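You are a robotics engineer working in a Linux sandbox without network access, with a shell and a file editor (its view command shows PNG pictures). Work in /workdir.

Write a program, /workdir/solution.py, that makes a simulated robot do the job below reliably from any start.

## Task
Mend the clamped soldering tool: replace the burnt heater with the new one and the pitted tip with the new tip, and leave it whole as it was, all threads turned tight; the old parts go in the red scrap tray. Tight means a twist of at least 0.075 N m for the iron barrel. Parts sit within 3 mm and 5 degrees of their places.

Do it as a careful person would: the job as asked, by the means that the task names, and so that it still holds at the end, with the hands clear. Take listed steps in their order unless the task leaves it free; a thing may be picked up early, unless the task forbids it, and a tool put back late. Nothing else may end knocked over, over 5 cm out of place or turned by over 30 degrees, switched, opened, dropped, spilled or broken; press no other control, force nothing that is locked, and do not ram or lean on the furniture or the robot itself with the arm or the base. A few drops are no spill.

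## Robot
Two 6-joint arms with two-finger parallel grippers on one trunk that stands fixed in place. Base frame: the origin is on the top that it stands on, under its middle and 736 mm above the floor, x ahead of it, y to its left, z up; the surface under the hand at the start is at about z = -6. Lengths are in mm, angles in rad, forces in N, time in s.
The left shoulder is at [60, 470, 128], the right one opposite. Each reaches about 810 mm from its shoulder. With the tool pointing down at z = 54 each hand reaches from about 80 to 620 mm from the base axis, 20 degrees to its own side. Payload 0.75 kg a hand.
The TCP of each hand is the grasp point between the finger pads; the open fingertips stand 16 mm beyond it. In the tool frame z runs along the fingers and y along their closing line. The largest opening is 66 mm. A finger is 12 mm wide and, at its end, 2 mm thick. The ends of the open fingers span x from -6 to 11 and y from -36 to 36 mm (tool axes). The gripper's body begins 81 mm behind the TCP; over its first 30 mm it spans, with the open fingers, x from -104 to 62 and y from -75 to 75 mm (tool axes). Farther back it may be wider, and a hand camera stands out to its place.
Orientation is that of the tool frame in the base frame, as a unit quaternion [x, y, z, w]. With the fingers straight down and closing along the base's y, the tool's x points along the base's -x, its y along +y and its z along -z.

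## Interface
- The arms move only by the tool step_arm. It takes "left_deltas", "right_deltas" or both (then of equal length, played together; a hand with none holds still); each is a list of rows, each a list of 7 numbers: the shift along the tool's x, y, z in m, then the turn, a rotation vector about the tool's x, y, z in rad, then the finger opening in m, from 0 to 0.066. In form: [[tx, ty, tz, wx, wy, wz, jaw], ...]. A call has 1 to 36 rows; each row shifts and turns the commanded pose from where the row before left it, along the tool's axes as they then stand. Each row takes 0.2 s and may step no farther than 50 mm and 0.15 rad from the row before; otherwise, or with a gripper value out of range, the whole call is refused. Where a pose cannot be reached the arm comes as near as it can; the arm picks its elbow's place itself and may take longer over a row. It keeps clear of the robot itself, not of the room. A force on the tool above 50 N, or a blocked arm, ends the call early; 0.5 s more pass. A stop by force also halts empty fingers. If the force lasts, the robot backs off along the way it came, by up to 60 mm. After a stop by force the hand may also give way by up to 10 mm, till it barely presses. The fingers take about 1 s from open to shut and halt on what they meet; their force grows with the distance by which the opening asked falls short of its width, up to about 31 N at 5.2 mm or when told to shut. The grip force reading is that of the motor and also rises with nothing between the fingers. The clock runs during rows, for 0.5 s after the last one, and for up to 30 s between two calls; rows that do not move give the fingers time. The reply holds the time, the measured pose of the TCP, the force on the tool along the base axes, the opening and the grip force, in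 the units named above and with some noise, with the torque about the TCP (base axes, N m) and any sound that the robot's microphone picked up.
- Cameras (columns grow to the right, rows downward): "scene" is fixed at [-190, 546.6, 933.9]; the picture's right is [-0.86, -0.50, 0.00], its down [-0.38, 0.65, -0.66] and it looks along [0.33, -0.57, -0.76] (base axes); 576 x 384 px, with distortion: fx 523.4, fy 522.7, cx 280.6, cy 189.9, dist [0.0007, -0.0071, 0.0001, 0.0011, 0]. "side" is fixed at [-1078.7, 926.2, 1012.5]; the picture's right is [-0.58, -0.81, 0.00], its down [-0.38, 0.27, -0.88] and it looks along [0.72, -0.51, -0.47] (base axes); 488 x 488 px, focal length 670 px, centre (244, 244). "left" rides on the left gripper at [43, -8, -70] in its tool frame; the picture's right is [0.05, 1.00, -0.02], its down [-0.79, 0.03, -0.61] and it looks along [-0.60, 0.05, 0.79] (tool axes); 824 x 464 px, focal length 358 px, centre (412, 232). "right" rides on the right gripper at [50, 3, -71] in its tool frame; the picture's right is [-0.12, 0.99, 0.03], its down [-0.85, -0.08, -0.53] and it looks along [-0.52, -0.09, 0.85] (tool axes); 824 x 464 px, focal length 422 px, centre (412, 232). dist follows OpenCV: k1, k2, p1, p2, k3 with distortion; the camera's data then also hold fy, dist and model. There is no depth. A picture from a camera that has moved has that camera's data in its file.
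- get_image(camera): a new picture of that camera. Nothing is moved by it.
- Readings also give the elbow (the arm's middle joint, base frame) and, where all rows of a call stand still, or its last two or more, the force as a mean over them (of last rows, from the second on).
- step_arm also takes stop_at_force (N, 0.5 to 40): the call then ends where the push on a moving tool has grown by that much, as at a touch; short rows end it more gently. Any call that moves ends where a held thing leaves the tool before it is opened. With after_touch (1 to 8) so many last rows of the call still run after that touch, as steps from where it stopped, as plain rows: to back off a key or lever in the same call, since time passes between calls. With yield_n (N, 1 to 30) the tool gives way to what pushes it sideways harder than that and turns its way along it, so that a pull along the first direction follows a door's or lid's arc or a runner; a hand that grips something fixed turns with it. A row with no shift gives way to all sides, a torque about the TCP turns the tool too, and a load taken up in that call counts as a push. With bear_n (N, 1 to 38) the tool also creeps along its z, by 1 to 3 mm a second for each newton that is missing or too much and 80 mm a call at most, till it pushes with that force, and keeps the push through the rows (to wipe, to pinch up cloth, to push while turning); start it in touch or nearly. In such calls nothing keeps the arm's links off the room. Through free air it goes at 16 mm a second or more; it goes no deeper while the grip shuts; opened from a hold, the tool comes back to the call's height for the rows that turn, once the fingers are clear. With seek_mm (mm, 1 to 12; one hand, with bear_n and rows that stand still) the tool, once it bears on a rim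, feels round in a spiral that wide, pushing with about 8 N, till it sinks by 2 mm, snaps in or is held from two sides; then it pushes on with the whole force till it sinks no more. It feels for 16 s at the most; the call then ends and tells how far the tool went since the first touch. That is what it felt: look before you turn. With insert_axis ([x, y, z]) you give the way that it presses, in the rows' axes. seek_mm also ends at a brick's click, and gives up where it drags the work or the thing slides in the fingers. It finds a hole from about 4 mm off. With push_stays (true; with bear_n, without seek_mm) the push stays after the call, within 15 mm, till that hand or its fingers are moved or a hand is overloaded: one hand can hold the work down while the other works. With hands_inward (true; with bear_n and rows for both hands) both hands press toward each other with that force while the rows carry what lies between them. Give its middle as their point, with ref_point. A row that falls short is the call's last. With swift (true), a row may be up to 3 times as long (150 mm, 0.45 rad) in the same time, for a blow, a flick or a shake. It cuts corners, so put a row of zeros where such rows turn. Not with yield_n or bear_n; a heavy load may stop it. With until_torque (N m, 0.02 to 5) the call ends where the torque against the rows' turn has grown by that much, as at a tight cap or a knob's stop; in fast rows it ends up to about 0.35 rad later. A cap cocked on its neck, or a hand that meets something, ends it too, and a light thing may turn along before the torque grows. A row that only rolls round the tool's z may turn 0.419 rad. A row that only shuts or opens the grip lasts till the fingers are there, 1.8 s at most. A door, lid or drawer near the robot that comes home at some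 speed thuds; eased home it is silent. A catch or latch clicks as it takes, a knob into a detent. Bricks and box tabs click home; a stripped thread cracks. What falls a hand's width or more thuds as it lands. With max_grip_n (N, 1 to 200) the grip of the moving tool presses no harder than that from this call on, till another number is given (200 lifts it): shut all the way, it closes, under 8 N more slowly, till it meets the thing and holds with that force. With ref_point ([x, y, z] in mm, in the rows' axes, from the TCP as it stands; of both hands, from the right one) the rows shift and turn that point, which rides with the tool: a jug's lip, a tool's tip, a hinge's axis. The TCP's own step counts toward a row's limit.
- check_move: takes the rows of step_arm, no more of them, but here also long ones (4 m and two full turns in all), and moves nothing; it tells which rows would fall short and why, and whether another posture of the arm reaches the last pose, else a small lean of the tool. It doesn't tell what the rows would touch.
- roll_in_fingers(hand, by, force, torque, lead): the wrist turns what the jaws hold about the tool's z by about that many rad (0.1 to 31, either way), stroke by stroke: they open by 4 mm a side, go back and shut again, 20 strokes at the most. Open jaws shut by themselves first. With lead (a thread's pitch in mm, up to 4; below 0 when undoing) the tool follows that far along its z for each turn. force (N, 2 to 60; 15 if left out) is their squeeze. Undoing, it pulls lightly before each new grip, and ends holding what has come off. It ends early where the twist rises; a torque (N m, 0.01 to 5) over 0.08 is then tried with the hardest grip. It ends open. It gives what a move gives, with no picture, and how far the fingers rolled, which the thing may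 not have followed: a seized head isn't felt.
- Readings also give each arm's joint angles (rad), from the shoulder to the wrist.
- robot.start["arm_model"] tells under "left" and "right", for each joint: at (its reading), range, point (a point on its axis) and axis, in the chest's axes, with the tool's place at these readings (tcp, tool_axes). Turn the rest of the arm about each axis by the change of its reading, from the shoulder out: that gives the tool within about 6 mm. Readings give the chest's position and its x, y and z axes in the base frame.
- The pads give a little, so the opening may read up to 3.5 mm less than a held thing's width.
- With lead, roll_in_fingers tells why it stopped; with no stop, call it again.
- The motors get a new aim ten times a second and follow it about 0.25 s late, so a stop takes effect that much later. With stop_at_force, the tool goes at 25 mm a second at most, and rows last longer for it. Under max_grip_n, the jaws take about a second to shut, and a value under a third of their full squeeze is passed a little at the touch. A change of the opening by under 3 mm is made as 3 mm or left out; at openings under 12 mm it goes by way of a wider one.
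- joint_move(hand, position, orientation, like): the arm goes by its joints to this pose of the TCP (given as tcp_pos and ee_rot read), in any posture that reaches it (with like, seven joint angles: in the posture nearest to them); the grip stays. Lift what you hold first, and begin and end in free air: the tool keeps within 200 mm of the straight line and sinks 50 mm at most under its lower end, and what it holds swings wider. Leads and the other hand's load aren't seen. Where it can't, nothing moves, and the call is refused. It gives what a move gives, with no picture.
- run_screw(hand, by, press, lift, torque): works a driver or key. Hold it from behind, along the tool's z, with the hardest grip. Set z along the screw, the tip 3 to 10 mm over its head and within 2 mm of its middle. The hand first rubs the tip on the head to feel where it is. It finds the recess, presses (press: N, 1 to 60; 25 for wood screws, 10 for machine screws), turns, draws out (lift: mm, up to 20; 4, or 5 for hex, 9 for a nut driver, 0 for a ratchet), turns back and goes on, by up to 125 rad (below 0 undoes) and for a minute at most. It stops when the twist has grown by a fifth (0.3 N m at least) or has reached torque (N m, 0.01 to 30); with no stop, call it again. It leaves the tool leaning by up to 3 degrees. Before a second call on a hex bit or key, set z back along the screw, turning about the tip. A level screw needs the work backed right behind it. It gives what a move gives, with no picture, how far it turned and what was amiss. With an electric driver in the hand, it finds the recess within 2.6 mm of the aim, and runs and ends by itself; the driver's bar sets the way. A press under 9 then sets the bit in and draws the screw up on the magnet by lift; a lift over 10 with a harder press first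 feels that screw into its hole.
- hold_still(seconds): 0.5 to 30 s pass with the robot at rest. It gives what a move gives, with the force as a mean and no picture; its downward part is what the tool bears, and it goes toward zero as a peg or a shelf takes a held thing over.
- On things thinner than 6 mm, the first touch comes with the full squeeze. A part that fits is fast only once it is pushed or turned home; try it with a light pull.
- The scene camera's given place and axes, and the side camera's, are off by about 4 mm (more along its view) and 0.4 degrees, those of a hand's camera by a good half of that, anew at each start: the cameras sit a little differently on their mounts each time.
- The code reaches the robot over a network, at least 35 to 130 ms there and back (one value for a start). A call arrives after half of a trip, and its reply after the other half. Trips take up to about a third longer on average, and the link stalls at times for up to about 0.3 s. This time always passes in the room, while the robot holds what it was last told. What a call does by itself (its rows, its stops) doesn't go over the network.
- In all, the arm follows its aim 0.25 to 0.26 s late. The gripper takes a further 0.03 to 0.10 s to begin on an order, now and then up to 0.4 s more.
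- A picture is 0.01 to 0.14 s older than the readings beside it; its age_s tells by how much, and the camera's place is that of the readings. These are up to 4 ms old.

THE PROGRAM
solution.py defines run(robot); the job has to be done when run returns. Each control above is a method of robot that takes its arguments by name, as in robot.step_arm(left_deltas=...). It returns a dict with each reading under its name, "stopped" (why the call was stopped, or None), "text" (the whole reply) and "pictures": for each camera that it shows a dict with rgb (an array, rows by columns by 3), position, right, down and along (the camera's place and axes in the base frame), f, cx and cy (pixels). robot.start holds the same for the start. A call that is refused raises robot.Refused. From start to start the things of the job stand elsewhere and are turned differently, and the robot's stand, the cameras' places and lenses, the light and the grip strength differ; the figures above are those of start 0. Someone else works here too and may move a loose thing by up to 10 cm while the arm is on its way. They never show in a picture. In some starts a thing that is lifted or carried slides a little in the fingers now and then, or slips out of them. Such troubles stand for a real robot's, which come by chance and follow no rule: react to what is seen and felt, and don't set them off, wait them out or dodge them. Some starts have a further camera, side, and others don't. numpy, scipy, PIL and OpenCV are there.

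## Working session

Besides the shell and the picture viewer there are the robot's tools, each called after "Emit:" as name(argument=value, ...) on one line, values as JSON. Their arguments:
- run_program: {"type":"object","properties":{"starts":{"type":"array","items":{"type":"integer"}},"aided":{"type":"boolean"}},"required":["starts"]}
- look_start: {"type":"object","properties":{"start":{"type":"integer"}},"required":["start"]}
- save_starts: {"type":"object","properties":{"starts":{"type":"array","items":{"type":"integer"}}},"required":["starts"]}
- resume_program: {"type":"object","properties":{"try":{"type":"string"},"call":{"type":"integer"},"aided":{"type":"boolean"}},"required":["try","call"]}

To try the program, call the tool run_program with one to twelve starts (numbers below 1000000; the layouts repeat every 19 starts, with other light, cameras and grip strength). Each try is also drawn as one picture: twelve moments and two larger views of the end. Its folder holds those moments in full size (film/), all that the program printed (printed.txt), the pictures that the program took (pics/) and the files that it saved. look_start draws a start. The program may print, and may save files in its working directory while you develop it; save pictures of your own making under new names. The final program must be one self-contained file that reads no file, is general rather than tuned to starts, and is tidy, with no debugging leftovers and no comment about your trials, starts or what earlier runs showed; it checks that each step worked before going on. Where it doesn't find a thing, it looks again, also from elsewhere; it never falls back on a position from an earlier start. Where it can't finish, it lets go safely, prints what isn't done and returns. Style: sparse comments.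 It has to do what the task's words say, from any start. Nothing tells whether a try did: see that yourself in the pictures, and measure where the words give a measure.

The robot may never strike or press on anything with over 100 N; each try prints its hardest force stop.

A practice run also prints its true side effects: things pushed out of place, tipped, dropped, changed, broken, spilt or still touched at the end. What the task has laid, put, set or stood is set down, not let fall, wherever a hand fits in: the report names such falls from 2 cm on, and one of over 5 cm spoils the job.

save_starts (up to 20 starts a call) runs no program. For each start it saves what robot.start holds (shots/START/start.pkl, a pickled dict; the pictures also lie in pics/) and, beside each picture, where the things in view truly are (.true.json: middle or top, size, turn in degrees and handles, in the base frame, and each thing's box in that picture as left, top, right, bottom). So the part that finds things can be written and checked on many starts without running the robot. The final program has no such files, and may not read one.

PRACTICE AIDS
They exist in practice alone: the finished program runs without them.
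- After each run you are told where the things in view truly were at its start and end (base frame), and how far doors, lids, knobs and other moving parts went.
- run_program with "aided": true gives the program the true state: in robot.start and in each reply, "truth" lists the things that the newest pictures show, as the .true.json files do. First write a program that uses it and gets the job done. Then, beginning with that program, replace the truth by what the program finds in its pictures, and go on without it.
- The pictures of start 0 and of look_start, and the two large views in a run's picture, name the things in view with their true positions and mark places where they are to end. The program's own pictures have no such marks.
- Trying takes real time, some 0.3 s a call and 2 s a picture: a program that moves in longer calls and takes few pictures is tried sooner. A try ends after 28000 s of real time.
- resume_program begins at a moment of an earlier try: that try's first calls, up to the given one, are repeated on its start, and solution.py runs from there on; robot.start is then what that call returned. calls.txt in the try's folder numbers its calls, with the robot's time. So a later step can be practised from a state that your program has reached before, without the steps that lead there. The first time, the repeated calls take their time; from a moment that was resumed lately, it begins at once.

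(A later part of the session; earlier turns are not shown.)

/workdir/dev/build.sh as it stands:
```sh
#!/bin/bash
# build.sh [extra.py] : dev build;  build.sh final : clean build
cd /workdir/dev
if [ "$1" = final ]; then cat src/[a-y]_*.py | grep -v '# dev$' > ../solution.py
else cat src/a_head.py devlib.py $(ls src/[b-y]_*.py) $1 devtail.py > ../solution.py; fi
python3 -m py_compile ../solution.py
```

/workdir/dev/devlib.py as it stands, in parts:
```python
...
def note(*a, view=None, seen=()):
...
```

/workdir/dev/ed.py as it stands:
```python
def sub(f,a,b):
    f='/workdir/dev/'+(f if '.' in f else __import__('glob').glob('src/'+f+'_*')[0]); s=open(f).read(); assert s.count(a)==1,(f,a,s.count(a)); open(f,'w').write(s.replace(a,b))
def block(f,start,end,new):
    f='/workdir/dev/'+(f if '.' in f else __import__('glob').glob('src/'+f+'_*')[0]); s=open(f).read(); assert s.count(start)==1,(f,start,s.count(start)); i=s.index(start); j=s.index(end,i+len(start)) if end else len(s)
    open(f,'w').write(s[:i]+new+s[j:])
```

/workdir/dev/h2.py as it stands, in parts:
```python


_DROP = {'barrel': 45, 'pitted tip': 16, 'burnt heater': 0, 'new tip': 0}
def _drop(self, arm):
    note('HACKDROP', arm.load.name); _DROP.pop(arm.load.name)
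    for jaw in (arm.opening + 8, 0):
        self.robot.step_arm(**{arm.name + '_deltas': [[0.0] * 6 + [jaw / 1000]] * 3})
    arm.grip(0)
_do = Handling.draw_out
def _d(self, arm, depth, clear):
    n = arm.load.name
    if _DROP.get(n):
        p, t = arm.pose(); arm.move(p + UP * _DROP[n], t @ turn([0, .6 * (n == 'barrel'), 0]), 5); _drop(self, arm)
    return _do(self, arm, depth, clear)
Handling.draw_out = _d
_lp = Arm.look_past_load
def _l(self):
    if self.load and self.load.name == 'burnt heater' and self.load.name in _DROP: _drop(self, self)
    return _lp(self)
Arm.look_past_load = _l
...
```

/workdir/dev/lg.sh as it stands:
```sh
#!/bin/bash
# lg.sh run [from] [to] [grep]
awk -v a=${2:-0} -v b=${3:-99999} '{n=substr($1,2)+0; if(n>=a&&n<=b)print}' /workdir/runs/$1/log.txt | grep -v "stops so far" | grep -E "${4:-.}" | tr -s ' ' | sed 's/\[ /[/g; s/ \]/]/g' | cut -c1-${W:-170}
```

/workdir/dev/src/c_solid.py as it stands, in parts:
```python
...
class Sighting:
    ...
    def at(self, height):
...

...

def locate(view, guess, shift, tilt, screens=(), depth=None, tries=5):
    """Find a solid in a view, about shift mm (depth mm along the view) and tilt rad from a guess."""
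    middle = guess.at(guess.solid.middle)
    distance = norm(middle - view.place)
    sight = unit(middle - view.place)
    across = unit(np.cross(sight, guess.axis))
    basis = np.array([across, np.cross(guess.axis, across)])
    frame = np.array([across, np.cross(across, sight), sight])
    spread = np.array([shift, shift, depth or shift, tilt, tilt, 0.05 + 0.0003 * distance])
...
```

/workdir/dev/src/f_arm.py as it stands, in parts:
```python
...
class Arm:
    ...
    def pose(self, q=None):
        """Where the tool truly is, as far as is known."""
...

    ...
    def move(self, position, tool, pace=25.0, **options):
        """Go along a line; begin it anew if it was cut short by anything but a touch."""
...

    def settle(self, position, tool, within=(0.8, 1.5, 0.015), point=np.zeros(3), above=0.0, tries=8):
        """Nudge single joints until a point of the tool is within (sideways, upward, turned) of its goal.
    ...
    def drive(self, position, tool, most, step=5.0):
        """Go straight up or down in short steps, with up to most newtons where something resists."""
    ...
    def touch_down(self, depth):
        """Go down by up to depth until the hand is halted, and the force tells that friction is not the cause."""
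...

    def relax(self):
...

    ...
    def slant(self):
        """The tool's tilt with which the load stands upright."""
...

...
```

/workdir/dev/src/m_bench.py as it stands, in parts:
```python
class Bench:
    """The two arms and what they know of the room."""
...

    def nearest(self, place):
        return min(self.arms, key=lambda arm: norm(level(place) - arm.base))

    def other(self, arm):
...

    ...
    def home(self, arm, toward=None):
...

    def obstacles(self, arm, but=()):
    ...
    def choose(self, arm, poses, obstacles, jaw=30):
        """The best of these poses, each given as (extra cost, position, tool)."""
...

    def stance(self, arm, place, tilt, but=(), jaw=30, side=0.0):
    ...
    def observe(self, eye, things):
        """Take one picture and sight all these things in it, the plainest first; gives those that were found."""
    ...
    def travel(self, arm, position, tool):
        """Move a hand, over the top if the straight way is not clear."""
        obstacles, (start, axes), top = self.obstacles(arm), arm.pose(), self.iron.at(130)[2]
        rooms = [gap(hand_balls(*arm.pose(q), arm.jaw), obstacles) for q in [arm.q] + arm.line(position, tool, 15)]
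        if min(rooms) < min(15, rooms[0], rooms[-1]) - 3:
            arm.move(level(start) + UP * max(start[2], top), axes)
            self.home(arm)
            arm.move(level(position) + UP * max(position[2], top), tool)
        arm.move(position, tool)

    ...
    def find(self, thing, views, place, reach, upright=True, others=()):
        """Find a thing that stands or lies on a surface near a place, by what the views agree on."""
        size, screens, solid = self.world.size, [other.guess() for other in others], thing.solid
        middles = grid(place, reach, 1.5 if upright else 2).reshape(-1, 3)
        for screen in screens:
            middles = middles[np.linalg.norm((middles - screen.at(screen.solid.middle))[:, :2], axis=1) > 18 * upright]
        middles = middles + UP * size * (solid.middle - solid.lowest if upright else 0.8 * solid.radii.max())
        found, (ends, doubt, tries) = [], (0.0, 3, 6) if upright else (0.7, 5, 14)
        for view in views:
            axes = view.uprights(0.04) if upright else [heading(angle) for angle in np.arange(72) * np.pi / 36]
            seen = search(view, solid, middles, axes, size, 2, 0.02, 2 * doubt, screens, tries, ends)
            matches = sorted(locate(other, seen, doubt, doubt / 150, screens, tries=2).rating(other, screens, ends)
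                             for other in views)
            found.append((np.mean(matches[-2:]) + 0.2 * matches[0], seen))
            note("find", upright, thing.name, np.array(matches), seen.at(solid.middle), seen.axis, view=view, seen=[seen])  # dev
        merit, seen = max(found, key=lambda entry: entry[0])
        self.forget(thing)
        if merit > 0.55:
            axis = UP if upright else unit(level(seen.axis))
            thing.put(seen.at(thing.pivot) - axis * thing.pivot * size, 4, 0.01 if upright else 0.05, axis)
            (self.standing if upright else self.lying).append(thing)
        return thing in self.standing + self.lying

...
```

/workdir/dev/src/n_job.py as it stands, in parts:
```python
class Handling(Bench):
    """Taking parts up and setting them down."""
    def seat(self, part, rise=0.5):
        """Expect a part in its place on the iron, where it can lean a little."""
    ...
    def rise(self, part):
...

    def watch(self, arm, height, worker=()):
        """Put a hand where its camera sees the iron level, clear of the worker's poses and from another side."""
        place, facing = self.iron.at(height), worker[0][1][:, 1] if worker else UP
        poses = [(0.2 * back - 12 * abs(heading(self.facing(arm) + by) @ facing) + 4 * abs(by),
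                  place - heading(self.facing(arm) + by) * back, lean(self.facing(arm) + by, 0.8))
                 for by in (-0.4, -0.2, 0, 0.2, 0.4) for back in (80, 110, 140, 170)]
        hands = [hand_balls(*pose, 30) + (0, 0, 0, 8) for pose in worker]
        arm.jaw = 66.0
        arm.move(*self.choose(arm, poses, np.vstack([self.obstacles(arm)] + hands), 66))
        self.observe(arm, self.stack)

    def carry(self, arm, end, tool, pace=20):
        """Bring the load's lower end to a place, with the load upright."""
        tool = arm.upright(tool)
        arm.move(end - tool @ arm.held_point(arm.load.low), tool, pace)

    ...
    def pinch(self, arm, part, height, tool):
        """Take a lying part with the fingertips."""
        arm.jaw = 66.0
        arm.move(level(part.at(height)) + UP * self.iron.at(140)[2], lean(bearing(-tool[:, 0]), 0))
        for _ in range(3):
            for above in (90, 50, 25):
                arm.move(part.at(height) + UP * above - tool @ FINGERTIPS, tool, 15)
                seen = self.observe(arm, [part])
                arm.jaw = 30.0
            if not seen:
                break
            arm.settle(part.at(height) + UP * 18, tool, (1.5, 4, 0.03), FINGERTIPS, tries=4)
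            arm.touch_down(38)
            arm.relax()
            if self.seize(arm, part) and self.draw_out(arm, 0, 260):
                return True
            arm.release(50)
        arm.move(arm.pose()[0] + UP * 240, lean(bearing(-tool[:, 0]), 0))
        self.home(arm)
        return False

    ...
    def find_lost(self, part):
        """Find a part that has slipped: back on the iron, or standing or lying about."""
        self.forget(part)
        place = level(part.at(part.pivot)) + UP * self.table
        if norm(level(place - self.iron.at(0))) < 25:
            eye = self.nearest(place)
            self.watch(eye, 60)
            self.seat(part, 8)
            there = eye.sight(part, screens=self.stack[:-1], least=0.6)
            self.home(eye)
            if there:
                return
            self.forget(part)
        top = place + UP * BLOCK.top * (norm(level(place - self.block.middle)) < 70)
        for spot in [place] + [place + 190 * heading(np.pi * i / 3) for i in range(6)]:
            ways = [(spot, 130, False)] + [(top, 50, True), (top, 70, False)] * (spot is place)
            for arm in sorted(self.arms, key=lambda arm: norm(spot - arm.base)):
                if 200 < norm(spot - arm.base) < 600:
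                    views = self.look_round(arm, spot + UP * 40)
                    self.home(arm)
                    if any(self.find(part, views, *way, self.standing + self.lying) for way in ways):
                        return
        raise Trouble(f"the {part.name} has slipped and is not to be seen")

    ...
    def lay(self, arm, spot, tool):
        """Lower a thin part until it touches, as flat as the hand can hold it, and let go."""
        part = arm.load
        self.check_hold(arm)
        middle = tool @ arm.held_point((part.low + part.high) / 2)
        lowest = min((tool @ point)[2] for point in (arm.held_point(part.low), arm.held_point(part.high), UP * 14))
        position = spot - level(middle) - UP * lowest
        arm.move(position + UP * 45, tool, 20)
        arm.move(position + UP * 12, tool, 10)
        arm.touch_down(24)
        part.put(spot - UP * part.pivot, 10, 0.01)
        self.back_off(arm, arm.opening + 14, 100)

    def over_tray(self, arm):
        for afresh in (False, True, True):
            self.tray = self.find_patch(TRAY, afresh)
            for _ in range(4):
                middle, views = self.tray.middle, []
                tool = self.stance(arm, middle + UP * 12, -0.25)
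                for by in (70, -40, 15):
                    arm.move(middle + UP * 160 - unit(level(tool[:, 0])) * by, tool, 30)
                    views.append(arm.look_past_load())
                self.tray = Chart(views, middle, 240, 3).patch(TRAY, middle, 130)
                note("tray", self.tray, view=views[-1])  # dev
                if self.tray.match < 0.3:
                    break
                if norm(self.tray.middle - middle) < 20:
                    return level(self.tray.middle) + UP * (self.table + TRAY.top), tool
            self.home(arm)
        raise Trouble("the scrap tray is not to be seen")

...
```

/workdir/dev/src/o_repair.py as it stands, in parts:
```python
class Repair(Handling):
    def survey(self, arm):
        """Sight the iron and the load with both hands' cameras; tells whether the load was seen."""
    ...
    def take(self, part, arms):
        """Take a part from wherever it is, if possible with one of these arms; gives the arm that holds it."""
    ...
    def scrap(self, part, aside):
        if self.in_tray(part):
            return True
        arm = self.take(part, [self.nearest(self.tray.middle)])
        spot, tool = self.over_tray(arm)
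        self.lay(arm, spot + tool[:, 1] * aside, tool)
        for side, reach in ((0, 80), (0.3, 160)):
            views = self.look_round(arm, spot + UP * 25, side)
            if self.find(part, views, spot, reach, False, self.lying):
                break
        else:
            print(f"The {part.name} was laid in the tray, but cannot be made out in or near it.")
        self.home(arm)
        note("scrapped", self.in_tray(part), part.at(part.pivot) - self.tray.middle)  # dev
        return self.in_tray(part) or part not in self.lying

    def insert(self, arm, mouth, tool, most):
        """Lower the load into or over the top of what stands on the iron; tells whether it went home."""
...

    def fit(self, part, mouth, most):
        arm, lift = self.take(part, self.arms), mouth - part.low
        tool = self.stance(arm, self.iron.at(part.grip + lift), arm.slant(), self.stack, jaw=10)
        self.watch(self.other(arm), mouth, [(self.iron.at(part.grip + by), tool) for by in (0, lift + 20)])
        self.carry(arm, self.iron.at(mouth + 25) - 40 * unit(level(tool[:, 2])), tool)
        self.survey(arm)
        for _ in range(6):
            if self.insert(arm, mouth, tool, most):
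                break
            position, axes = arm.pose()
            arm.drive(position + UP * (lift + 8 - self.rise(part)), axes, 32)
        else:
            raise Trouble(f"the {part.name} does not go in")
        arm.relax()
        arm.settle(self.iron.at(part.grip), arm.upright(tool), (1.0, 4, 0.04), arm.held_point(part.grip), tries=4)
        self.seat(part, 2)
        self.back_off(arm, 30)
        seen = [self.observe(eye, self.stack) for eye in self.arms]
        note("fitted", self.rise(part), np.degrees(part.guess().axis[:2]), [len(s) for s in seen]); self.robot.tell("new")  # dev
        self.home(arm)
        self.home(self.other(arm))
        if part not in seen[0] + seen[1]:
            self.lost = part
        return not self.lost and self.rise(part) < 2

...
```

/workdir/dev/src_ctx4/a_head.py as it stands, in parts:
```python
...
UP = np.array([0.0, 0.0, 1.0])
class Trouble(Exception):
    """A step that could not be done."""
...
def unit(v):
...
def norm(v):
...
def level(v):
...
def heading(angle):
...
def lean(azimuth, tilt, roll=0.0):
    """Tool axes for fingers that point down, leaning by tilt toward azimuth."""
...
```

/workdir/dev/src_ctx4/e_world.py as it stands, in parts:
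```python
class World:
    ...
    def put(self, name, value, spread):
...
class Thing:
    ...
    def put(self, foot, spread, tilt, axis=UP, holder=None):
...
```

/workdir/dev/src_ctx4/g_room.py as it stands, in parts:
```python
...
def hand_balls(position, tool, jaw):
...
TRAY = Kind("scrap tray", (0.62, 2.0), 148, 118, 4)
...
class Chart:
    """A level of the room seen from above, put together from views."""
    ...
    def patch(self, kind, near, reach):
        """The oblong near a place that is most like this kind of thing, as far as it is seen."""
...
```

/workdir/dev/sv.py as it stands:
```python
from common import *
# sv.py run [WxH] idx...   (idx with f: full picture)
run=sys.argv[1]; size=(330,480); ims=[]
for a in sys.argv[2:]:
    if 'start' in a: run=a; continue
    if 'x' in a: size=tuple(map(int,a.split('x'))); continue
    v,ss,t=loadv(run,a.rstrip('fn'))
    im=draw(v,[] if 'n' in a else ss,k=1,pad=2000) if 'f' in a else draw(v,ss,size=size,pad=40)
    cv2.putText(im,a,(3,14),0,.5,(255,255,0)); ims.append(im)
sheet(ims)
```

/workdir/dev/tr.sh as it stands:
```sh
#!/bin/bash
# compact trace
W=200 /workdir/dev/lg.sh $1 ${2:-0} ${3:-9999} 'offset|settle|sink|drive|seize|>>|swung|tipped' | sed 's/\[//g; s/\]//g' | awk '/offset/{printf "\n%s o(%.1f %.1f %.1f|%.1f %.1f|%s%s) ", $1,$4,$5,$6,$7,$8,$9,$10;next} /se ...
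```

```bash
cd /workdir/dev; W=210 ./lg.sh 028_start75 0 9999 '>>.*reach' | cut -c1-12,100-210 | head -3;  W=210 ./lg.sh 028_start73 0 9999 '>>.*reach' | cut -c1-12,100-210 | head -3; W=100 ./lg.sh 028_start75 204 214 choose; cat > /tmp/e.py <<'EOF'
import sys; sys.path.insert(0,'/workdir/dev')
from ed import *
block('n','    def watch(','    def carry(','''    def watch(self, arm, height, worker=(), dip=0.0):
        """Put a hand where its camera sees the iron, clear of the worker's poses and from another side."""
        place, facing, azimuth = self.iron.at(height), worker[0][1][:, 1] if worker else UP, self.facing(arm)
        poses = [(0.2 * back - 12 * abs(heading(azimuth + by) @ facing) + 4 * abs(by),
                  place + (UP * dip - heading(azimuth + by)) * back, lean(azimuth + by, 0.8 - dip))
                 for by in (-0.4, -0.2, 0, 0.2, 0.4) for back in (80, 110, 140, 170)]
        hands = [hand_balls(*pose, 30) + (0, 0, 0, 8) for pose in worker]
        arm.jaw = 66.0
        arm.move(*self.choose(arm, poses, np.vstack([self.obstacles(arm)] + hands), 66))
        self.observe(arm, self.stack)

''')
block('o','    def fit(','''        arm.relax()
        arm.settle(self.iron.at(part.grip)''','''    def fit(self, part, mouth, most):
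        if part in self.stack and self.rise(part) < 2:
            return True
        arm, lift = self.take(part, self.by_reach(self.iron.at(0))), mouth - part.low
        tool = self.stance(arm, self.iron.at(part.grip + lift), arm.slant(), self.stack, jaw=10)
        poses = [(self.iron.at(part.grip + by), tool) for by in (0, lift + 20)]
        self.watch(self.other(arm), mouth, poses)
        self.carry(arm, self.iron.at(mouth + 25) - 40 * unit(level(tool[:, 2])), tool)
        self.survey(arm)
        for dip in (0, 0.35, 0.35, 0.15, 0.5, 0, 0.25, 0):
            if self.insert(arm, mouth, tool, most):
                break
            position, axes = arm.pose()
            arm.drive(position + UP * (lift + 12 - self.rise(part)), axes, 32)
            for nudged in self.stack[1:]:
                self.seat(nudged)
            self.watch(self.other(arm), mouth, poses, dip)
        else:
            raise Trouble(f"the {part.name} does not go in")
''')
sub('m','''    def nearest(self, place):
        return min(self.arms, key=lambda arm: norm(level(place) - arm.base))
''','''    def by_reach(self, place):
        return sorted(self.arms, key=lambda arm: norm(level(place) - arm.base))

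    def nearest(self, place):
        return self.by_reach(place)[0]
''')
sub('n','''            for arm in sorted(self.arms, key=lambda arm: norm(spot - arm.base)):''','''            for arm in self.by_reach(spot):''')
sub('m','''(0.0, 3, 6) if upright else (0.7, 5, 14)''','''(0.0, 3, 0.02, 6) if upright else (0.7, 6, 0.1, 14)''')
sub('m','''(ends, doubt, tries)''','''(ends, shift, tilt, tries)''')
sub('m','''2, 0.02, 2 * doubt,''','''2, 0.02, 2 * shift,''')
sub('m','''doubt, doubt / 150,''','''shift, tilt,''')
sub('m','''4, 0.01 if upright else 0.05, axis)''','''4, tilt / 2, axis)''')
EOF
python3 /tmp/e.py; ./build.sh h2.py
```

```text
#191 248s >>7: the arm would meet the robot's body; short by 13.0 mm and 0.052 rad)"] 
#192 249s >>1: the arm would meet the robot's body; short by 23.0 mm and 0.087 rad)"] 
#235 314s >>6: the arm would meet the robot's body; short by 9.0 mm and 0.035 rad)"] 
#238 302s >>7: the arm would meet the robot's body; short by 3.0 mm and 0.017 rad)"] 
#239 303s >>1: the arm would meet the robot's body; short by 8.0 mm and 0.035 rad)"] 
#209 268s choose right 0.0 0.007 [-30.65 -273.6 96.61] [0. 0. -1.] 
#211 270s choose right 0.0 0.006 [81.86 -254.85 96.61] [0. 0. -1.] 
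#213 274s choose right 0.0 0.016 [28.5 -281.63 96.61] [0. 0. -1.] 
```

```bash
cd /workdir/dev; cat > /tmp/e.py <<'EOF'
import sys; sys.path.insert(0,'/workdir/dev')
from ed import *
sub('n','''                    arm.move(middle + UP * 160 - unit(level(tool[:, 0])) * by, tool, 30)
''','''                    poses = [(0.2 * less, middle + UP * 160 - unit(level(tool[:, 0])) * (by - less), tool)
                             for less in (0, 25, 50)]
                    arm.move(*self.choose(arm, poses, self.obstacles(arm)), 30)
''')
sub('n','''        arm.touch_down(24)
''','''        arm.touch_down(24)
        arm.move(arm.pose()[0] + UP * 2, tool)
''')
sub('o','''        self.home(arm)
        note("scrapped"''','''        self.home(arm)
        self.tray = Chart(views, self.tray.middle, 240, 3).patch(TRAY, spot, 130)
        note("scrapped"''')
sub('o','''part.at(part.pivot) - self.tray.middle)  # dev''','''part.at(part.pivot) - self.tray.middle, self.tray.match)  # dev''')
EOF
python3 /tmp/e.py; cat > h3.py <<'EOF'


# pretend that things were moved: spoil the estimates
_seen = set()
def _once(k):
    if k in _seen: return False
    _seen.add(k); note('HACKMOVE', k); return True
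_fb = Handling.fetch_barrel
def _b(self):
    if _once('barrel'): self.barrel.put(self.barrel.at(0) + np.array([-65, 60, 0]), 2.0, 0.002)
    return _fb(self)
Handling.fetch_barrel = _b
_fp = Bench.find_patch
def _p(self, kind, afresh):
    p = _fp(self, kind, afresh)
    if not afresh and self.barrel in self.standing:
        k = kind.name + str(len(self.stack) + 10 * len(self.lying))
        if _once(k): p = p._replace(middle=p.middle + (np.array([85, 0, 0]) if len(_seen) % 2 else np.array([-20, 85 * np.sign(p.middle[1]), 0])))
    return p
Bench.find_patch = _p
EOF
./build.sh h3.py
```

```text
(no output)
```

Emit:
run_program(starts=[76,77], aided=true)

```text
start 76: the program ran to its end; ended at 756 s after 586 calls; force stops 0; side effects: none; picture: runs/032_start76/film.png
truly, at the start (base frame, mm): new tip middle [68.0, 155.0, 39.0], turned -178.0 degrees; new heater middle [109.0, 210.0, 42.0], turned -128.0 degrees; iron barrel middle [164.0, -38.0, 183.0], turned -92.0 degrees; red scrap tray top [108.0, -256.0, -2.0], turned -92.0 degrees; unplugged cord middle [238.0, -240.0, -1.0]; red scrap tray middle [108.0, -256.0, 6.0], turned -92.0 degrees; soldering iron leaflet middle [441.0, 190.0, 137.0], turned -76.0 degrees; loose mains plug middle [379.0, -415.0, 2.0], turned -52.0 degrees
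truly, at the end (base frame, mm): new tip middle [164.0, -38.0, 214.0], turned 149.0 degrees; new heater middle [164.0, -38.0, 181.0], turned -156.0 degrees; iron barrel middle [164.0, -38.0, 183.0], turned -88.0 degrees; burnt heater middle [131.0, -249.0, 3.0], turned 57.0 degrees; pitted tip middle [102.0, -244.0, 2.0], turned 167.0 degrees; red scrap tray top [108.0, -256.0, -2.0], turned -92.0 degrees; spares block middle [84.0, 193.0, 11.0], turned -127.0 degrees; red scrap tray middle [108.0, -256.0, 6.0], turned -92.0 degrees; unplugged cord middle [238.0, -240.0, -1.0]; soldering iron leaflet middle [441.0, 190.0, 137.0], turned -76.0 degrees
The iron is mended.

start 77: the program ran to its end; ended at 800 s after 663 calls; force stops 0; side effects: none; picture: runs/032_start77/film.png
truly, at the start (base frame, mm): new tip middle [131.0, 229.0, 40.0], turned -114.0 degrees; new heater middle [98.0, 268.0, 43.0], turned -56.0 degrees; iron barrel middle [124.0, -12.0, 185.0], turned -88.0 degrees; red scrap tray top [84.0, -233.0, -1.0], turned -88.0 degrees; soldering iron leaflet middle [378.0, 88.0, 122.0], turned -75.0 degrees; unplugged cord middle [272.0, -184.0, 0.0]; red scrap tray middle [84.0, -233.0, 6.0], turned -88.0 degrees; spares block middle [107.0, 238.0, 12.0], turned -56.0 degrees; loose mains plug middle [407.0, -392.0, 3.0], turned -89.0 degrees
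truly, at the end (base frame, mm): new tip middle [125.0, -12.0, 216.0], turned -148.0 degrees; new heater middle [124.0, -12.0, 183.0], turned -92.0 degrees; iron barrel middle [124.0, -12.0, 185.0], turned -134.0 degrees; burnt heater middle [100.0, -230.0, 4.0], turned 0.0 degrees; pitted tip middle [69.0, -229.0, 2.0], turned 173.0 degrees; red scrap tray top [84.0, -233.0, -1.0], turned -88.0 degrees; spares block middle [108.0, 236.0, 12.0], turned -56.0 degrees; red scrap tray middle [84.0, -233.0, 6.0], turned -88.0 degrees; unplugged cord middle [272.0, -184.0, 0.0]; soldering iron leaflet middle [378.0, 88.0, 122.0], turned -75.0 degrees
The iron is mended.
```

```bash
cd /workdir/dev; python3 st.py 032; ./build.sh; cp -r src src_ctx5a; rm -rf ../runs/0[01]*/pics ../runs/02[0-5]*/pics
```

```text
032/76 223 68 70 73 129 193 | tries 1 1 | rod r0.71 l0.75 | lo10 str7 tp+0.12 scT scT f0.1 f0.2 gap0.2TT
032/77 224 64 63 176 74 199 | tries 4 1 | rod r0.56 l0.76 | lo13 str8 tp+0.12 scT scT f0.2 f0.1 gap-0.1TT
```

Emit:
run_program(starts=[78,79,80,81,82,83,84,85,86,87,88,89], aided=true)

```text
start 78: the program ran to its end; ended at 691 s after 542 calls; force stops 0; side effects: none; picture: runs/033_start78/film.png
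truly, at the start (base frame, mm): new tip middle [-5.0, 243.0, 45.0], turned 52.0 degrees; new heater middle [-3.0, 288.0, 47.0], turned -114.0 degrees; iron barrel middle [58.0, 51.0, 189.0], turned -91.0 degrees; red scrap tray top [7.0, -169.0, 3.0], turned -91.0 degrees; soldering iron leaflet middle [338.0, 260.0, 123.0], turned -68.0 degrees; loose mains plug middle [252.0, -388.0, 7.0], turned -90.0 degrees; spares block middle [-23.0, 264.0, 16.0], turned -114.0 degrees
truly, at the end (base frame, mm): new tip middle [58.0, 51.0, 220.0], turned 100.0 degrees; new heater middle [58.0, 51.0, 186.0], turned -133.0 degrees; iron barrel middle [58.0, 51.0, 189.0], turned 4.0 degrees; burnt heater middle [12.0, -151.0, 8.0], turned -149.0 degrees; pitted tip middle [-7.0, -175.0, 6.0], turned -136.0 degrees; red scrap tray top [7.0, -167.0, 3.0], turned -91.0 degrees; spares block middle [-24.0, 264.0, 16.0], turned -114.0 degrees; red scrap tray middle [7.0, -167.0, 9.0], turned -91.0 degrees; unplugged cord middle [155.0, -156.0, 4.0]; soldering iron leaflet middle [338.0, 260.0, 123.0], turned -68.0 degrees; loose mains plug middle [252.0, -388.0, 7.0], turned -90.0 degrees
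The iron is mended.

start 79: the program ran to its end; ended at 662 s after 504 calls; force stops 0; side effects: none; picture: runs/033_start79/film.png
truly, at the start (base frame, mm): new tip middle [56.0, 148.0, 38.0], turned 4.0 degrees; new heater middle [80.0, 191.0, 41.0], turned -116.0 degrees; iron barrel middle [155.0, 111.0, 176.0], turned -85.0 degrees; red scrap tray top [124.0, -112.0, -1.0], turned -85.0 degrees; soldering iron leaflet middle [375.0, 273.0, 134.0], turned -98.0 degrees; loose mains plug middle [428.0, -256.0, 3.0], turned -54.0 degrees; spares block middle [60.0, 169.0, 11.0], turned -116.0 degrees
truly, at the end (base frame, mm): new tip middle [155.0, 111.0, 205.0], turned -40.0 degrees; iron barrel middle [155.0, 111.0, 176.0], turned -56.0 degrees; burnt heater middle [141.0, -108.0, 3.0], turned -9.0 degrees; pitted tip middle [110.0, -104.0, 2.0], turned -9.0 degrees; red scrap tray top [125.0, -113.0, -1.0], turned -85.0 degrees; spares block middle [60.0, 169.0, 11.0], turned -116.0 degrees; red scrap tray middle [125.0, -113.0, 5.0], turned -85.0 degrees; soldering iron leaflet middle [375.0, 273.0, 134.0], turned -98.0 degrees; unplugged cord middle [265.0, -82.0, 0.0]
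The iron is mended.

start 80: the program ran to its end; ended at 682 s after 534 calls; force stops 0; side effects: none; picture: runs/033_start80/film.png
truly, at the start (base frame, mm): new tip middle [77.0, 182.0, 42.0], turned 81.0 degrees; new heater middle [59.0, 233.0, 45.0], turned -52.0 degrees; iron barrel middle [172.0, -8.0, 188.0], turned -84.0 degrees; red scrap tray top [147.0, -232.0, 0.0], turned -84.0 degrees; soldering iron leaflet middle [367.0, 150.0, 125.0], turned -72.0 degrees; unplugged cord middle [301.0, -197.0, 2.0]; red scrap tray middle [147.0, -232.0, 7.0], turned -84.0 degrees; spares block middle [71.0, 203.0, 14.0], turned -52.0 degrees; loose mains plug middle [447.0, -395.0, 5.0], turned -85.0 degrees
truly, at the end (base frame, mm): new tip middle [172.0, -8.0, 219.0], turned 121.0 degrees; new heater middle [172.0, -8.0, 185.0], turned -52.0 degrees; iron barrel middle [172.0, -8.0, 188.0], turned -174.0 degrees; burnt heater middle [169.0, -231.0, 5.0], turned -18.0 degrees; pitted tip middle [130.0, -221.0, 4.0], turned 162.0 degrees; red scrap tray top [147.0, -232.0, 0.0], turned -84.0 degrees; spares block middle [72.0, 204.0, 14.0], turned -53.0 degrees; red scrap tray middle [147.0, -232.0, 7.0], turned -84.0 degrees; soldering iron leaflet middle [367.0, 150.0, 125.0], turned -72.0 degrees; unplugged cord middle [301.0, -197.0, 2.0]
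The iron is mended.

start 81: the program ran to its end; ended at 797 s after 610 calls; force stops 0; side effects: none; picture: runs/033_start81/film.png
truly, at the start (base frame, mm): new tip middle [87.0, 174.0, 33.0], turned -120.0 degrees; new heater middle [93.0, 215.0, 36.0], turned -80.0 degrees; iron barrel middle [163.0, 8.0, 165.0], turned -84.0 degrees; red scrap tray top [136.0, -216.0, -4.0], turned -84.0 degrees; soldering iron leaflet middle [381.0, 142.0, 128.0], turned -81.0 degrees; unplugged cord middle [269.0, -184.0, -3.0]; red scrap tray middle [136.0, -216.0, 3.0], turned -84.0 degrees; spares block middle [90.0, 187.0, 8.0], turned -80.0 degrees; loose mains plug middle [431.0, -352.0, 0.0], turned -48.0 degrees
truly, at the end (base frame, mm): new tip middle [163.0, 8.0, 194.0], turned -78.0 degrees; new heater middle [163.0, 8.0, 163.0], turned -96.0 degrees; iron barrel middle [163.0, 8.0, 165.0], turned -55.0 degrees; burnt heater middle [151.0, -216.0, 1.0], turned 75.0 degrees; pitted tip middle [123.0, -205.0, -1.0], turned -16.0 degrees; red scrap tray top [135.0, -216.0, -4.0], turned -84.0 degrees; spares block middle [91.0, 189.0, 8.0], turned -81.0 degrees; red scrap tray middle [135.0, -216.0, 3.0], turned -84.0 degrees; unplugged cord middle [269.0, -184.0, -3.0]; soldering iron leaflet middle [381.0, 142.0, 128.0], turned -81.0 degrees
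The iron is mended.

start 82: the program ran to its end; ended at 678 s after 531 calls; force stops 0; side effects: none; picture: runs/033_start82/film.png
truly, at the start (base frame, mm): new tip middle [139.0, 175.0, 30.0], turned -96.0 degrees; new heater middle [128.0, 206.0, 33.0], turned -78.0 degrees; iron barrel middle [115.0, -53.0, 157.0], turned -90.0 degrees; red scrap tray top [64.0, -273.0, -6.0], turned -90.0 degrees; unplugged cord middle [218.0, -251.0, -5.0]; loose mains plug middle [374.0, -438.0, -2.0], turned -51.0 degrees; soldering iron leaflet middle [395.0, 19.0, 117.0], turned -83.0 degrees; red scrap tray middle [64.0, -273.0, 1.0], turned -90.0 degrees
truly, at the end (base frame, mm): new tip middle [116.0, -53.0, 185.0], turned -131.0 degrees; new heater middle [116.0, -53.0, 155.0], turned -106.0 degrees; iron barrel middle [115.0, -53.0, 157.0], turned -157.0 degrees; burnt heater middle [80.0, -265.0, -2.0], turned 2.0 degrees; pitted tip middle [50.0, -268.0, -3.0], turned 175.0 degrees; red scrap tray top [64.0, -273.0, -6.0], turned -90.0 degrees; spares block middle [126.0, 178.0, 5.0], turned -78.0 degrees; red scrap tray middle [64.0, -273.0, 1.0], turned -90.0 degrees; unplugged cord middle [218.0, -251.0, -5.0]; soldering iron leaflet middle [395.0, 19.0, 117.0], turned -83.0 degrees
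The iron is mended.

start 83: the program ran to its end; ended at 731 s after 558 calls; force stops 0; side effects: none; picture: runs/033_start83/film.png
truly, at the start (base frame, mm): new heater middle [207.0, 94.0, 39.0], turned -71.0 degrees; iron barrel middle [122.0, -16.0, 164.0], turned -89.0 degrees; red scrap tray top [76.0, -237.0, 1.0], turned -89.0 degrees; unplugged cord middle [198.0, -222.0, 2.0]; loose mains plug middle [324.0, -422.0, 5.0], turned -64.0 degrees; red scrap tray middle [76.0, -237.0, 8.0], turned -89.0 degrees; soldering iron leaflet middle [384.0, 79.0, 138.0], turned -89.0 degrees
truly, at the end (base frame, mm): new tip middle [121.0, -16.0, 191.0], turned -159.0 degrees; iron barrel middle [122.0, -16.0, 164.0], turned -104.0 degrees; burnt heater middle [100.0, -228.0, 5.0], turned 2.0 degrees; pitted tip middle [65.0, -231.0, 4.0], turned 175.0 degrees; red scrap tray top [76.0, -237.0, 1.0], turned -89.0 degrees; red scrap tray middle [76.0, -237.0, 8.0], turned -89.0 degrees; unplugged cord middle [198.0, -222.0, 2.0]; spares block middle [209.0, 68.0, 12.0], turned -71.0 degrees; soldering iron leaflet middle [384.0, 79.0, 138.0], turned -89.0 degrees; loose mains plug middle [324.0, -422.0, 5.0], turned -64.0 degrees
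The iron is mended.

start 84: the program ran to its end; ended at 765 s after 612 calls; force stops 0; side effects: none; picture: runs/033_start84/film.png
truly, at the start (base frame, mm): new tip middle [251.0, 127.0, 41.0], turned 136.0 degrees; new heater middle [252.0, 191.0, 43.0], turned -110.0 degrees; iron barrel middle [184.0, 27.0, 185.0], turned -89.0 degrees; pitted tip middle [184.0, 27.0, 217.0], turned -89.0 degrees; red scrap tray top [137.0, -193.0, -1.0], turned -89.0 degrees; spares block middle [233.0, 166.0, 12.0], turned -110.0 degrees; soldering iron leaflet middle [479.0, 43.0, 119.0], turned -71.0 degrees; unplugged cord middle [292.0, -167.0, 0.0]; red scrap tray middle [137.0, -193.0, 6.0], turned -89.0 degrees; loose mains plug middle [385.0, -400.0, 3.0], turned -85.0 degrees
truly, at the end (base frame, mm): new tip middle [184.0, 27.0, 217.0], turned 158.0 degrees; new heater middle [184.0, 27.0, 183.0], turned -121.0 degrees; iron barrel middle [184.0, 27.0, 185.0], turned -129.0 degrees; burnt heater middle [152.0, -190.0, 4.0], turned 144.0 degrees; pitted tip middle [124.0, -189.0, 3.0], turned -18.0 degrees; red scrap tray top [137.0, -193.0, -1.0], turned -89.0 degrees; red scrap tray middle [137.0, -193.0, 6.0], turned -89.0 degrees; spares block middle [234.0, 166.0, 12.0], turned -110.0 degrees; unplugged cord middle [292.0, -167.0, 0.0]; loose mains plug middle [385.0, -400.0, 3.0], turned -85.0 degrees
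The iron is mended.

start 85: the program ran to its end; ended at 778 s after 639 calls; force stops 0; side effects: none; picture: runs/033_start85/film.png
truly, at the start (base frame, mm): new tip middle [4.0, 135.0, 34.0], turned 149.0 degrees; new heater middle [13.0, 173.0, 36.0], turned -103.0 degrees; iron barrel middle [121.0, 41.0, 166.0], turned -94.0 degrees; red scrap tray top [56.0, -175.0, -3.0], turned -94.0 degrees; soldering iron leaflet middle [380.0, 206.0, 125.0], turned -101.0 degrees; unplugged cord middle [195.0, -170.0, -3.0]; red scrap tray middle [56.0, -175.0, 4.0], turned -94.0 degrees; spares block middle [-1.0, 148.0, 8.0], turned -103.0 degrees; loose mains plug middle [304.0, -393.0, 0.0], turned -63.0 degrees
truly, at the end (base frame, mm): new tip middle [124.0, 365.0, -4.0], turned 4.0 degrees; new heater middle [122.0, 41.0, 165.0], turned -63.0 degrees; iron barrel middle [121.0, 41.0, 166.0], turned -49.0 degrees; burnt heater middle [66.0, -173.0, 1.0], turned 152.0 degrees; pitted tip middle [43.0, -166.0, 0.0], turned -23.0 degrees; red scrap tray top [55.0, -174.0, -3.0], turned -94.0 degrees; red scrap tray middle [55.0, -174.0, 4.0], turned -94.0 degrees; spares block middle [0.0, 146.0, 8.0], turned -104.0 degrees; unplugged cord middle [195.0, -170.0, -3.0]; soldering iron leaflet middle [380.0, 206.0, 125.0], turned -101.0 degrees; loose mains plug middle [304.0, -393.0, 0.0], turned -63.0 degrees
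The iron is mended.

start 86: the program ran to its end; ended at 674 s after 539 calls; force stops 0; side effects: none; picture: runs/033_start86/film.png
truly, at the start (base frame, mm): new tip middle [259.0, 216.0, 32.0], turned -128.0 degrees; new heater middle [289.0, 246.0, 35.0], turned -124.0 degrees; iron barrel middle [158.0, 10.0, 163.0], turned -94.0 degrees; red scrap tray top [91.0, -205.0, -5.0], turned -94.0 degrees; loose mains plug middle [334.0, -433.0, -1.0], turned -97.0 degrees; spares block middle [267.0, 228.0, 7.0], turned -124.0 degrees; soldering iron leaflet middle [482.0, -19.0, 121.0], turned -95.0 degrees; unplugged cord middle [262.0, -191.0, -4.0]
truly, at the end (base frame, mm): new tip middle [158.0, 11.0, 191.0], turned -117.0 degrees; iron barrel middle [158.0, 10.0, 163.0], turned -82.0 degrees; burnt heater middle [107.0, -198.0, -1.0], turned 1.0 degrees; pitted tip middle [82.0, -202.0, -2.0], turned -7.0 degrees; red scrap tray top [91.0, -205.0, -5.0], turned -94.0 degrees; red scrap tray middle [91.0, -205.0, 2.0], turned -94.0 degrees; spares block middle [268.0, 228.0, 7.0], turned -125.0 degrees; unplugged cord middle [262.0, -191.0, -4.0]; loose mains plug middle [334.0, -433.0, -1.0], turned -97.0 degrees
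The iron is mended.

start 87: the program ran to its end; ended at 652 s after 509 calls; force stops 0; side effects: none; picture: runs/033_start87/film.png
truly, at the start (base frame, mm): new tip middle [198.0, 117.0, 42.0], turned -97.0 degrees; new heater middle [209.0, 179.0, 44.0], turned -100.0 degrees; iron barrel middle [152.0, 0.0, 175.0], turned -95.0 degrees; red scrap tray top [85.0, -215.0, 4.0], turned -95.0 degrees; soldering iron leaflet middle [438.0, 114.0, 131.0], turned -93.0 degrees; unplugged cord middle [223.0, -212.0, 5.0]; spares block middle [197.0, 154.0, 15.0], turned -100.0 degrees; loose mains plug middle [367.0, -403.0, 8.0], turned -57.0 degrees; red scrap tray middle [85.0, -215.0, 11.0], turned -95.0 degrees
truly, at the end (base frame, mm): new tip middle [153.0, 0.0, 203.0], turned -80.0 degrees; new heater middle [153.0, 0.0, 172.0], turned -139.0 degrees; iron barrel middle [152.0, 0.0, 175.0], turned -147.0 degrees; burnt heater middle [103.0, -209.0, 8.0], turned 28.0 degrees; pitted tip middle [73.0, -211.0, 7.0], turned 175.0 degrees; red scrap tray top [85.0, -216.0, 4.0], turned -95.0 degrees; red scrap tray middle [85.0, -216.0, 11.0], turned -95.0 degrees; spares block middle [196.0, 152.0, 15.0], turned -100.0 degrees; unplugged cord middle [223.0, -212.0, 5.0]; soldering iron leaflet middle [438.0, 114.0, 131.0], turned -93.0 degrees; loose mains plug middle [367.0, -403.0, 8.0], turned -57.0 degrees
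The iron is mended.

start 88: the program ran to its end; ended at 694 s after 549 calls; force stops 0; side effects: none; picture: runs/033_start88/film.png
truly, at the start (base frame, mm): new tip middle [259.0, -150.0, 36.0], turned -91.0 degrees; new heater middle [270.0, -207.0, 39.0], turned 87.0 degrees; iron barrel middle [120.0, -63.0, 165.0], turned 89.0 degrees; red scrap tray top [175.0, 156.0, -1.0], turned 89.0 degrees; spares block middle [278.0, -180.0, 11.0], turned 87.0 degrees
truly, at the end (base frame, mm): new tip middle [120.0, -63.0, 193.0], turned -21.0 degrees; new heater middle [119.0, -63.0, 163.0], turned 86.0 degrees; iron barrel middle [120.0, -63.0, 165.0], turned 133.0 degrees; burnt heater middle [170.0, 149.0, 4.0], turned -112.0 degrees; pitted tip middle [199.0, 164.0, 3.0], turned 19.0 degrees; red scrap tray top [175.0, 156.0, -1.0], turned 89.0 degrees; unplugged cord middle [49.0, 151.0, 1.0]; red scrap tray middle [175.0, 156.0, 6.0], turned 89.0 degrees; spares block middle [279.0, -180.0, 11.0], turned 88.0 degrees; loose mains plug middle [-64.0, 372.0, 4.0], turned 111.0 degrees; soldering iron leaflet middle [-198.0, -134.0, 121.0], turned 80.0 degrees
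The iron is mended.

start 89: the program ran to its end; ended at 728 s after 593 calls; force stops 0; side effects: none; picture: runs/033_start89/film.png
truly, at the start (base frame, mm): new tip middle [167.0, 96.0, 38.0], turned -166.0 degrees; new heater middle [171.0, 160.0, 41.0], turned -107.0 degrees; iron barrel middle [93.0, -21.0, 180.0], turned -88.0 degrees; red scrap tray top [52.0, -243.0, -3.0], turned -88.0 degrees; unplugged cord middle [176.0, -232.0, -2.0]; soldering iron leaflet middle [378.0, 182.0, 136.0], turned -100.0 degrees; loose mains plug middle [305.0, -450.0, 1.0], turned -54.0 degrees; red scrap tray middle [52.0, -243.0, 4.0], turned -88.0 degrees
truly, at the end (base frame, mm): new tip middle [93.0, -21.0, 211.0], turned 158.0 degrees; new heater middle [93.0, -21.0, 178.0], turned -151.0 degrees; iron barrel middle [93.0, -21.0, 180.0], turned -62.0 degrees; burnt heater middle [72.0, -237.0, 2.0], turned 155.0 degrees; pitted tip middle [33.0, -237.0, 1.0], turned -178.0 degrees; red scrap tray top [52.0, -244.0, -3.0], turned -88.0 degrees; red scrap tray middle [52.0, -244.0, 4.0], turned -88.0 degrees; unplugged cord middle [176.0, -232.0, -2.0]; spares block middle [154.0, 134.0, 10.0], turned -107.0 degrees; soldering iron leaflet middle [378.0, 182.0, 136.0], turned -100.0 degrees; loose mains plug middle [305.0, -450.0, 1.0], turned -54.0 degrees
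The iron is mended.
```

```bash
cd /workdir/dev; python3 st.py 033; W=130 ./lg.sh 033_start85 0 9999 'STEP|seize|>>|fitted|SLIP|swung|truth new tip' | tail -14 | cut -c1-130
```

```text
033/78 214 71 64 74 81 187 | tries 1 1 | rod r0.88 l0.83 | lo13 str7 tp+0.09 scT >>R scT f-0.1 f-0.3 gap-0.0TT
033/79 198 73 68 71 80 172 | tries 1 1 | rod r0.84 l0.75 | lo11 str6 tp+0.13 scT scT f-0.1 f-0.3 gap0.2TT
033/80 200 69 64 71 101 177 | tries 1 1 | rod r0.58 l0.71 | lo14 str6 tp+0.14 scT scT f-0.2 f-0.3 gap-0.4TT
033/81 257 74 65 84 116 201 | tries 1 1 | rod r0.74 l0.81 | lo12 str9 tp+0.15 scT scT f-0.1 f-0.1 gap-0.1TT
033/82 204 65 63 75 72 199 | tries 1 1 | rod r0.86 l0.78 | lo12 str6 tp+0.12 scT scT f-0.1 f-0.3 gap-0.1TT
033/83 217 68 67 119 70 190 | tries 2 1 | rod r0.67 l0.74 | lo12 str7 tp+0.18 scT scT f-0.5 f-0.5 gap-0.1TT
033/84 213 66 66 105 125 190 | tries 1 3 | rod r0.76 l0.75 | lo13 str7 tp+0.12 scT scT f0.2 f0.4 gap-0.1TT
033/85 225 70 59 84 132 208 | tries 1 2 | rod r0.72 l0.60 | lo12 str7 tp+0.07 scT scT f0.6 >>thud f-0.6 gap-0.0TT
033/86 191 64 67 74 85 193 | tries 1 1 | rod r0.72 l0.70 | lo14 str6 tp+0.16 scT scT f-0.2 f-0.5 gap-0.2TT
033/87 211 68 58 71 72 172 | tries 1 1 | rod r0.71 l0.81 | lo16 str7 tp+0.12 scT scT f0.0 f-0.2 gap-0.2TT
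033/88 227 68 62 63 68 206 | tries 1 1 | rod l0.82 r0.79 | lo12 str8 tp+0.13 swung scT scT f-0.4 f-0.2 gap-0.2TT
033/89 211 67 75 85 113 177 | tries 1 3 | rod r0.77 l0.74 | lo18 str7 tp+0.15 scT scT f0.1 f-0.2 gap-0.3TT
#336 433s fitted 0.649 [0.34 -0.03] [2, 2] 
#336 433s truth new tip 4,133,12 t0 y148| new heater 122,41,131 t1 y-63| 
#338 438s STEP fitting the new heater 
#338 438s truth new tip 4,133,12 t0 y148| new heater 122,41,131 t1 y-63| barrel 143,213,-8 t0 y-47| tray 55,-174,-8 t0 y-94| spare
#353 459s seize new tip 5.4 
#467 562s >> step_arm None ['heard: thud, thud, thud'] 
#470 564s fitted -0.588 [1.16 -0.67] [1, 3] 
#470 564s truth new tip 124,365,-9 t90 y4| new heater 122,41,131 t1 y-63| 
#472 570s STEP fitting the new tip 
#472 570s truth new tip 124,365,-9 t90 y4| new heater 122,41,131 t1 y-63| barrel 143,213,-8 t0 y-47| tray 55,-174,-8 t0 y-94| spar
#485 583s seize barrel 22.1 
#614 752s >> step_arm stopped in row 12 (left hand): the torque grew by the amount asked; the commanded pose is now the measured o
#639 778s STEP screwing on the barrel 
#639 778s truth new tip 124,365,-9 t90 y4| new heater 122,41,131 t1 y-63| barrel 121,41,130 t0 y-49| tray 55,-174,-8 t0 y-94| spar
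```

```bash
cd /workdir/dev; ./tr.sh 033_start85 360 470 | cut -c1-200; W=125 ./lg.sh 033_start85 455 470 'sight'; V=$(W=200 ./lg.sh 033_start85 455 470 'sight.*new tip' | grep -o 'v[0-9]*' | tr -d v | tail -5); python3 sv.py 033_start85 300x420 $V || rm m0.png
```

```text
#365 o(-1.0 37.2 88.8|-0.1 -0.5|3,3) 
#369 o(-0.4 -1.8 79.0|-0.1 -0.6|3,2) s5 
#377 o(1.8 -3.0 67.7|0.1 -1.4|3,2) s3 
#383 o(1.3 -2.8 68.0|0.5 -1.4|3,2) s1 
#387 o(0.2 -0.0 71.8|0.5 -2.7|3,2) s8 
#398 o(1.9 -3.6 69.1|0.2 -1.6|3,2) s3 
#404 o(1.7 -3.1 69.2|-0.1 -1.0|3,2) s8 sink9/11 
#416 o(-0.0 -0.6 64.7|0.3 -2.7|3,2) d0:10(1,-0) d0:8(0,-0) 
#424 o(0.4 -1.1 68.6|-0.2 -1.2|3,1) s3 
#430 o(1.3 0.4 68.7|0.1 -1.1|3,1) s2 
#435 o(1.2 0.2 68.7|0.1 -1.1|3,1) s2 
#440 o(0.9 -0.2 68.9|0.1 -1.0|3,2) s1 
#444 o(0.8 -0.4 69.2|0.5 -0.9|3,2) s1 
#448 o(0.9 -0.2 69.1|0.6 -0.9|3,1) s4 sink12/10 
#456 o(0.8 -1.4 61.0|-0.1 -2.6|3,1) d0:6(0,-0) d0:4(0,-0) d0:5(1,0) d0:7(0,1) 
#463 o(-0.2 0.3 39.9|0.0 0.1|2,1) s1 {#467 562s >> step_arm None 'heard: thud, thud, thud' } 
#455 548s sight right iron 0.65 175 [2.09 3.47 -1.9] [-0.17 -0.21] [0.37 0.53 1.07] 0.909 [v266]
#455 548s sight right new heater 0.71 167 [-0.72 -1.21 0.61] [0.29 -0.82] [0.23 0.4 1.09] 0.909 [v267]
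#455 548s sight right new tip 0.61 69 [3.85 5.65 0.48] [0.34 -2.69] [1.1 1.84 1.76] 0.909 [v268]
#456 548s sight left new heater 0.4 99 [1.49 -4.51 -3.76] [0.5 -0.6] [1. 1.58 1.21] 0.909 [v269]
#456 548s sight left new tip 0.73 70 [-0.19 0.71 0.44] [-0.12 -2.28] [0.13 0.32 0.95] 0.909 [v270]
#456 548s sight left new heater 0.4 99 [1.54 -4.65 -3.95] [0.34 -0.64] [1. 1.58 1.19] 0.909 [v271]
#461 555s sight left new tip 0.77 70 [-0.18 0.59 0.36] [0.01 0.42] [0.25 0.6 1.05] 0.909 [v272]
#462 555s sight right iron 0.65 175 [1.92 3.16 -1.78] [-0.17 -0.2] [0.37 0.55 1.08] 0.909 [v273]
#462 555s sight right new heater 0.69 155 [-0.43 -0.95 0.4] [0.69 -0.91] [0.23 0.41 1.09] 0.909 [v274]
#462 555s sight right new tip 0.33 65 [4.64 -1.23 -1.06] [1.39 -0.8] [1.53 3.03 2.41] 0.909 [v275]
#462 555s sight right new tip 0.33 65 [4.64 -1.23 -1.06] [1.39 -0.8] [1.53 3.03 2.41] 0.909 [v276]
#463 555s sight left new heater 0.28 122 [3.94 1.1 -2.83] [0.7 -0.53] [1.79 3.24 1.78] 0.909 [v277]
#463 555s sight left new tip 0.78 70 [-0.14 0.57 0.31] [-0.03 0.41] [0.13 0.3 0.98] 0.909 [v278]
#463 555s sight left iron 0.3 67 [1.76 -1.06 7.25] [-0.07 0.01] [1.94 3.41 1.95] 0.909 [v279]
#463 555s sight left new heater 0.28 122 [3.93 1.19 -2.8] [0.68 -0.53] [1.79 3.24 1.77] 0.909 [v280]
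#463 555s sight left iron 0.3 67 [1.76 -1.06 7.25] [-0.07 0.01] [1.94 3.41 1.95] 0.909 [v281]
#469 564s sight left new tip 0.34 81 [0. 11.12 -10.07] [0.71 0.85] [3.51 4.84 3.08] 0.909 [v282]
#469 564s sight left new heater 0.55 54 [1.76 -4.53 -3.56] [0.33 -0.69] [3.02 4.41 2.4] 0.909 [v283]
#469 564s sight left new tip 0.34 81 [0. 11.12 -10.07] [0.71 0.85] [3.51 4.84 3.08] 0.909 [v284]
#469 564s sight left new heater 0.55 54 [1.76 -4.53 -3.56] [0.33 -0.69] [3.02 4.41 2.4] 0.909 [v285]
#470 564s sight right iron 0.66 175 [1.98 3.33 -1.86] [-0.19 -0.05] [0.37 0.54 1.08] 0.909 [v286]
#470 564s sight right new heater 0.68 154 [-0.63 -1.16 0.48] [0.59 -1.01] [0.22 0.41 1.09] 0.909 [v287]
#470 564s sight right new tip 0.68 88 [3.12 2.1 -1.64] [0.6 -0.31] [1.93 2.23 2.21] 0.909 [v288]
```

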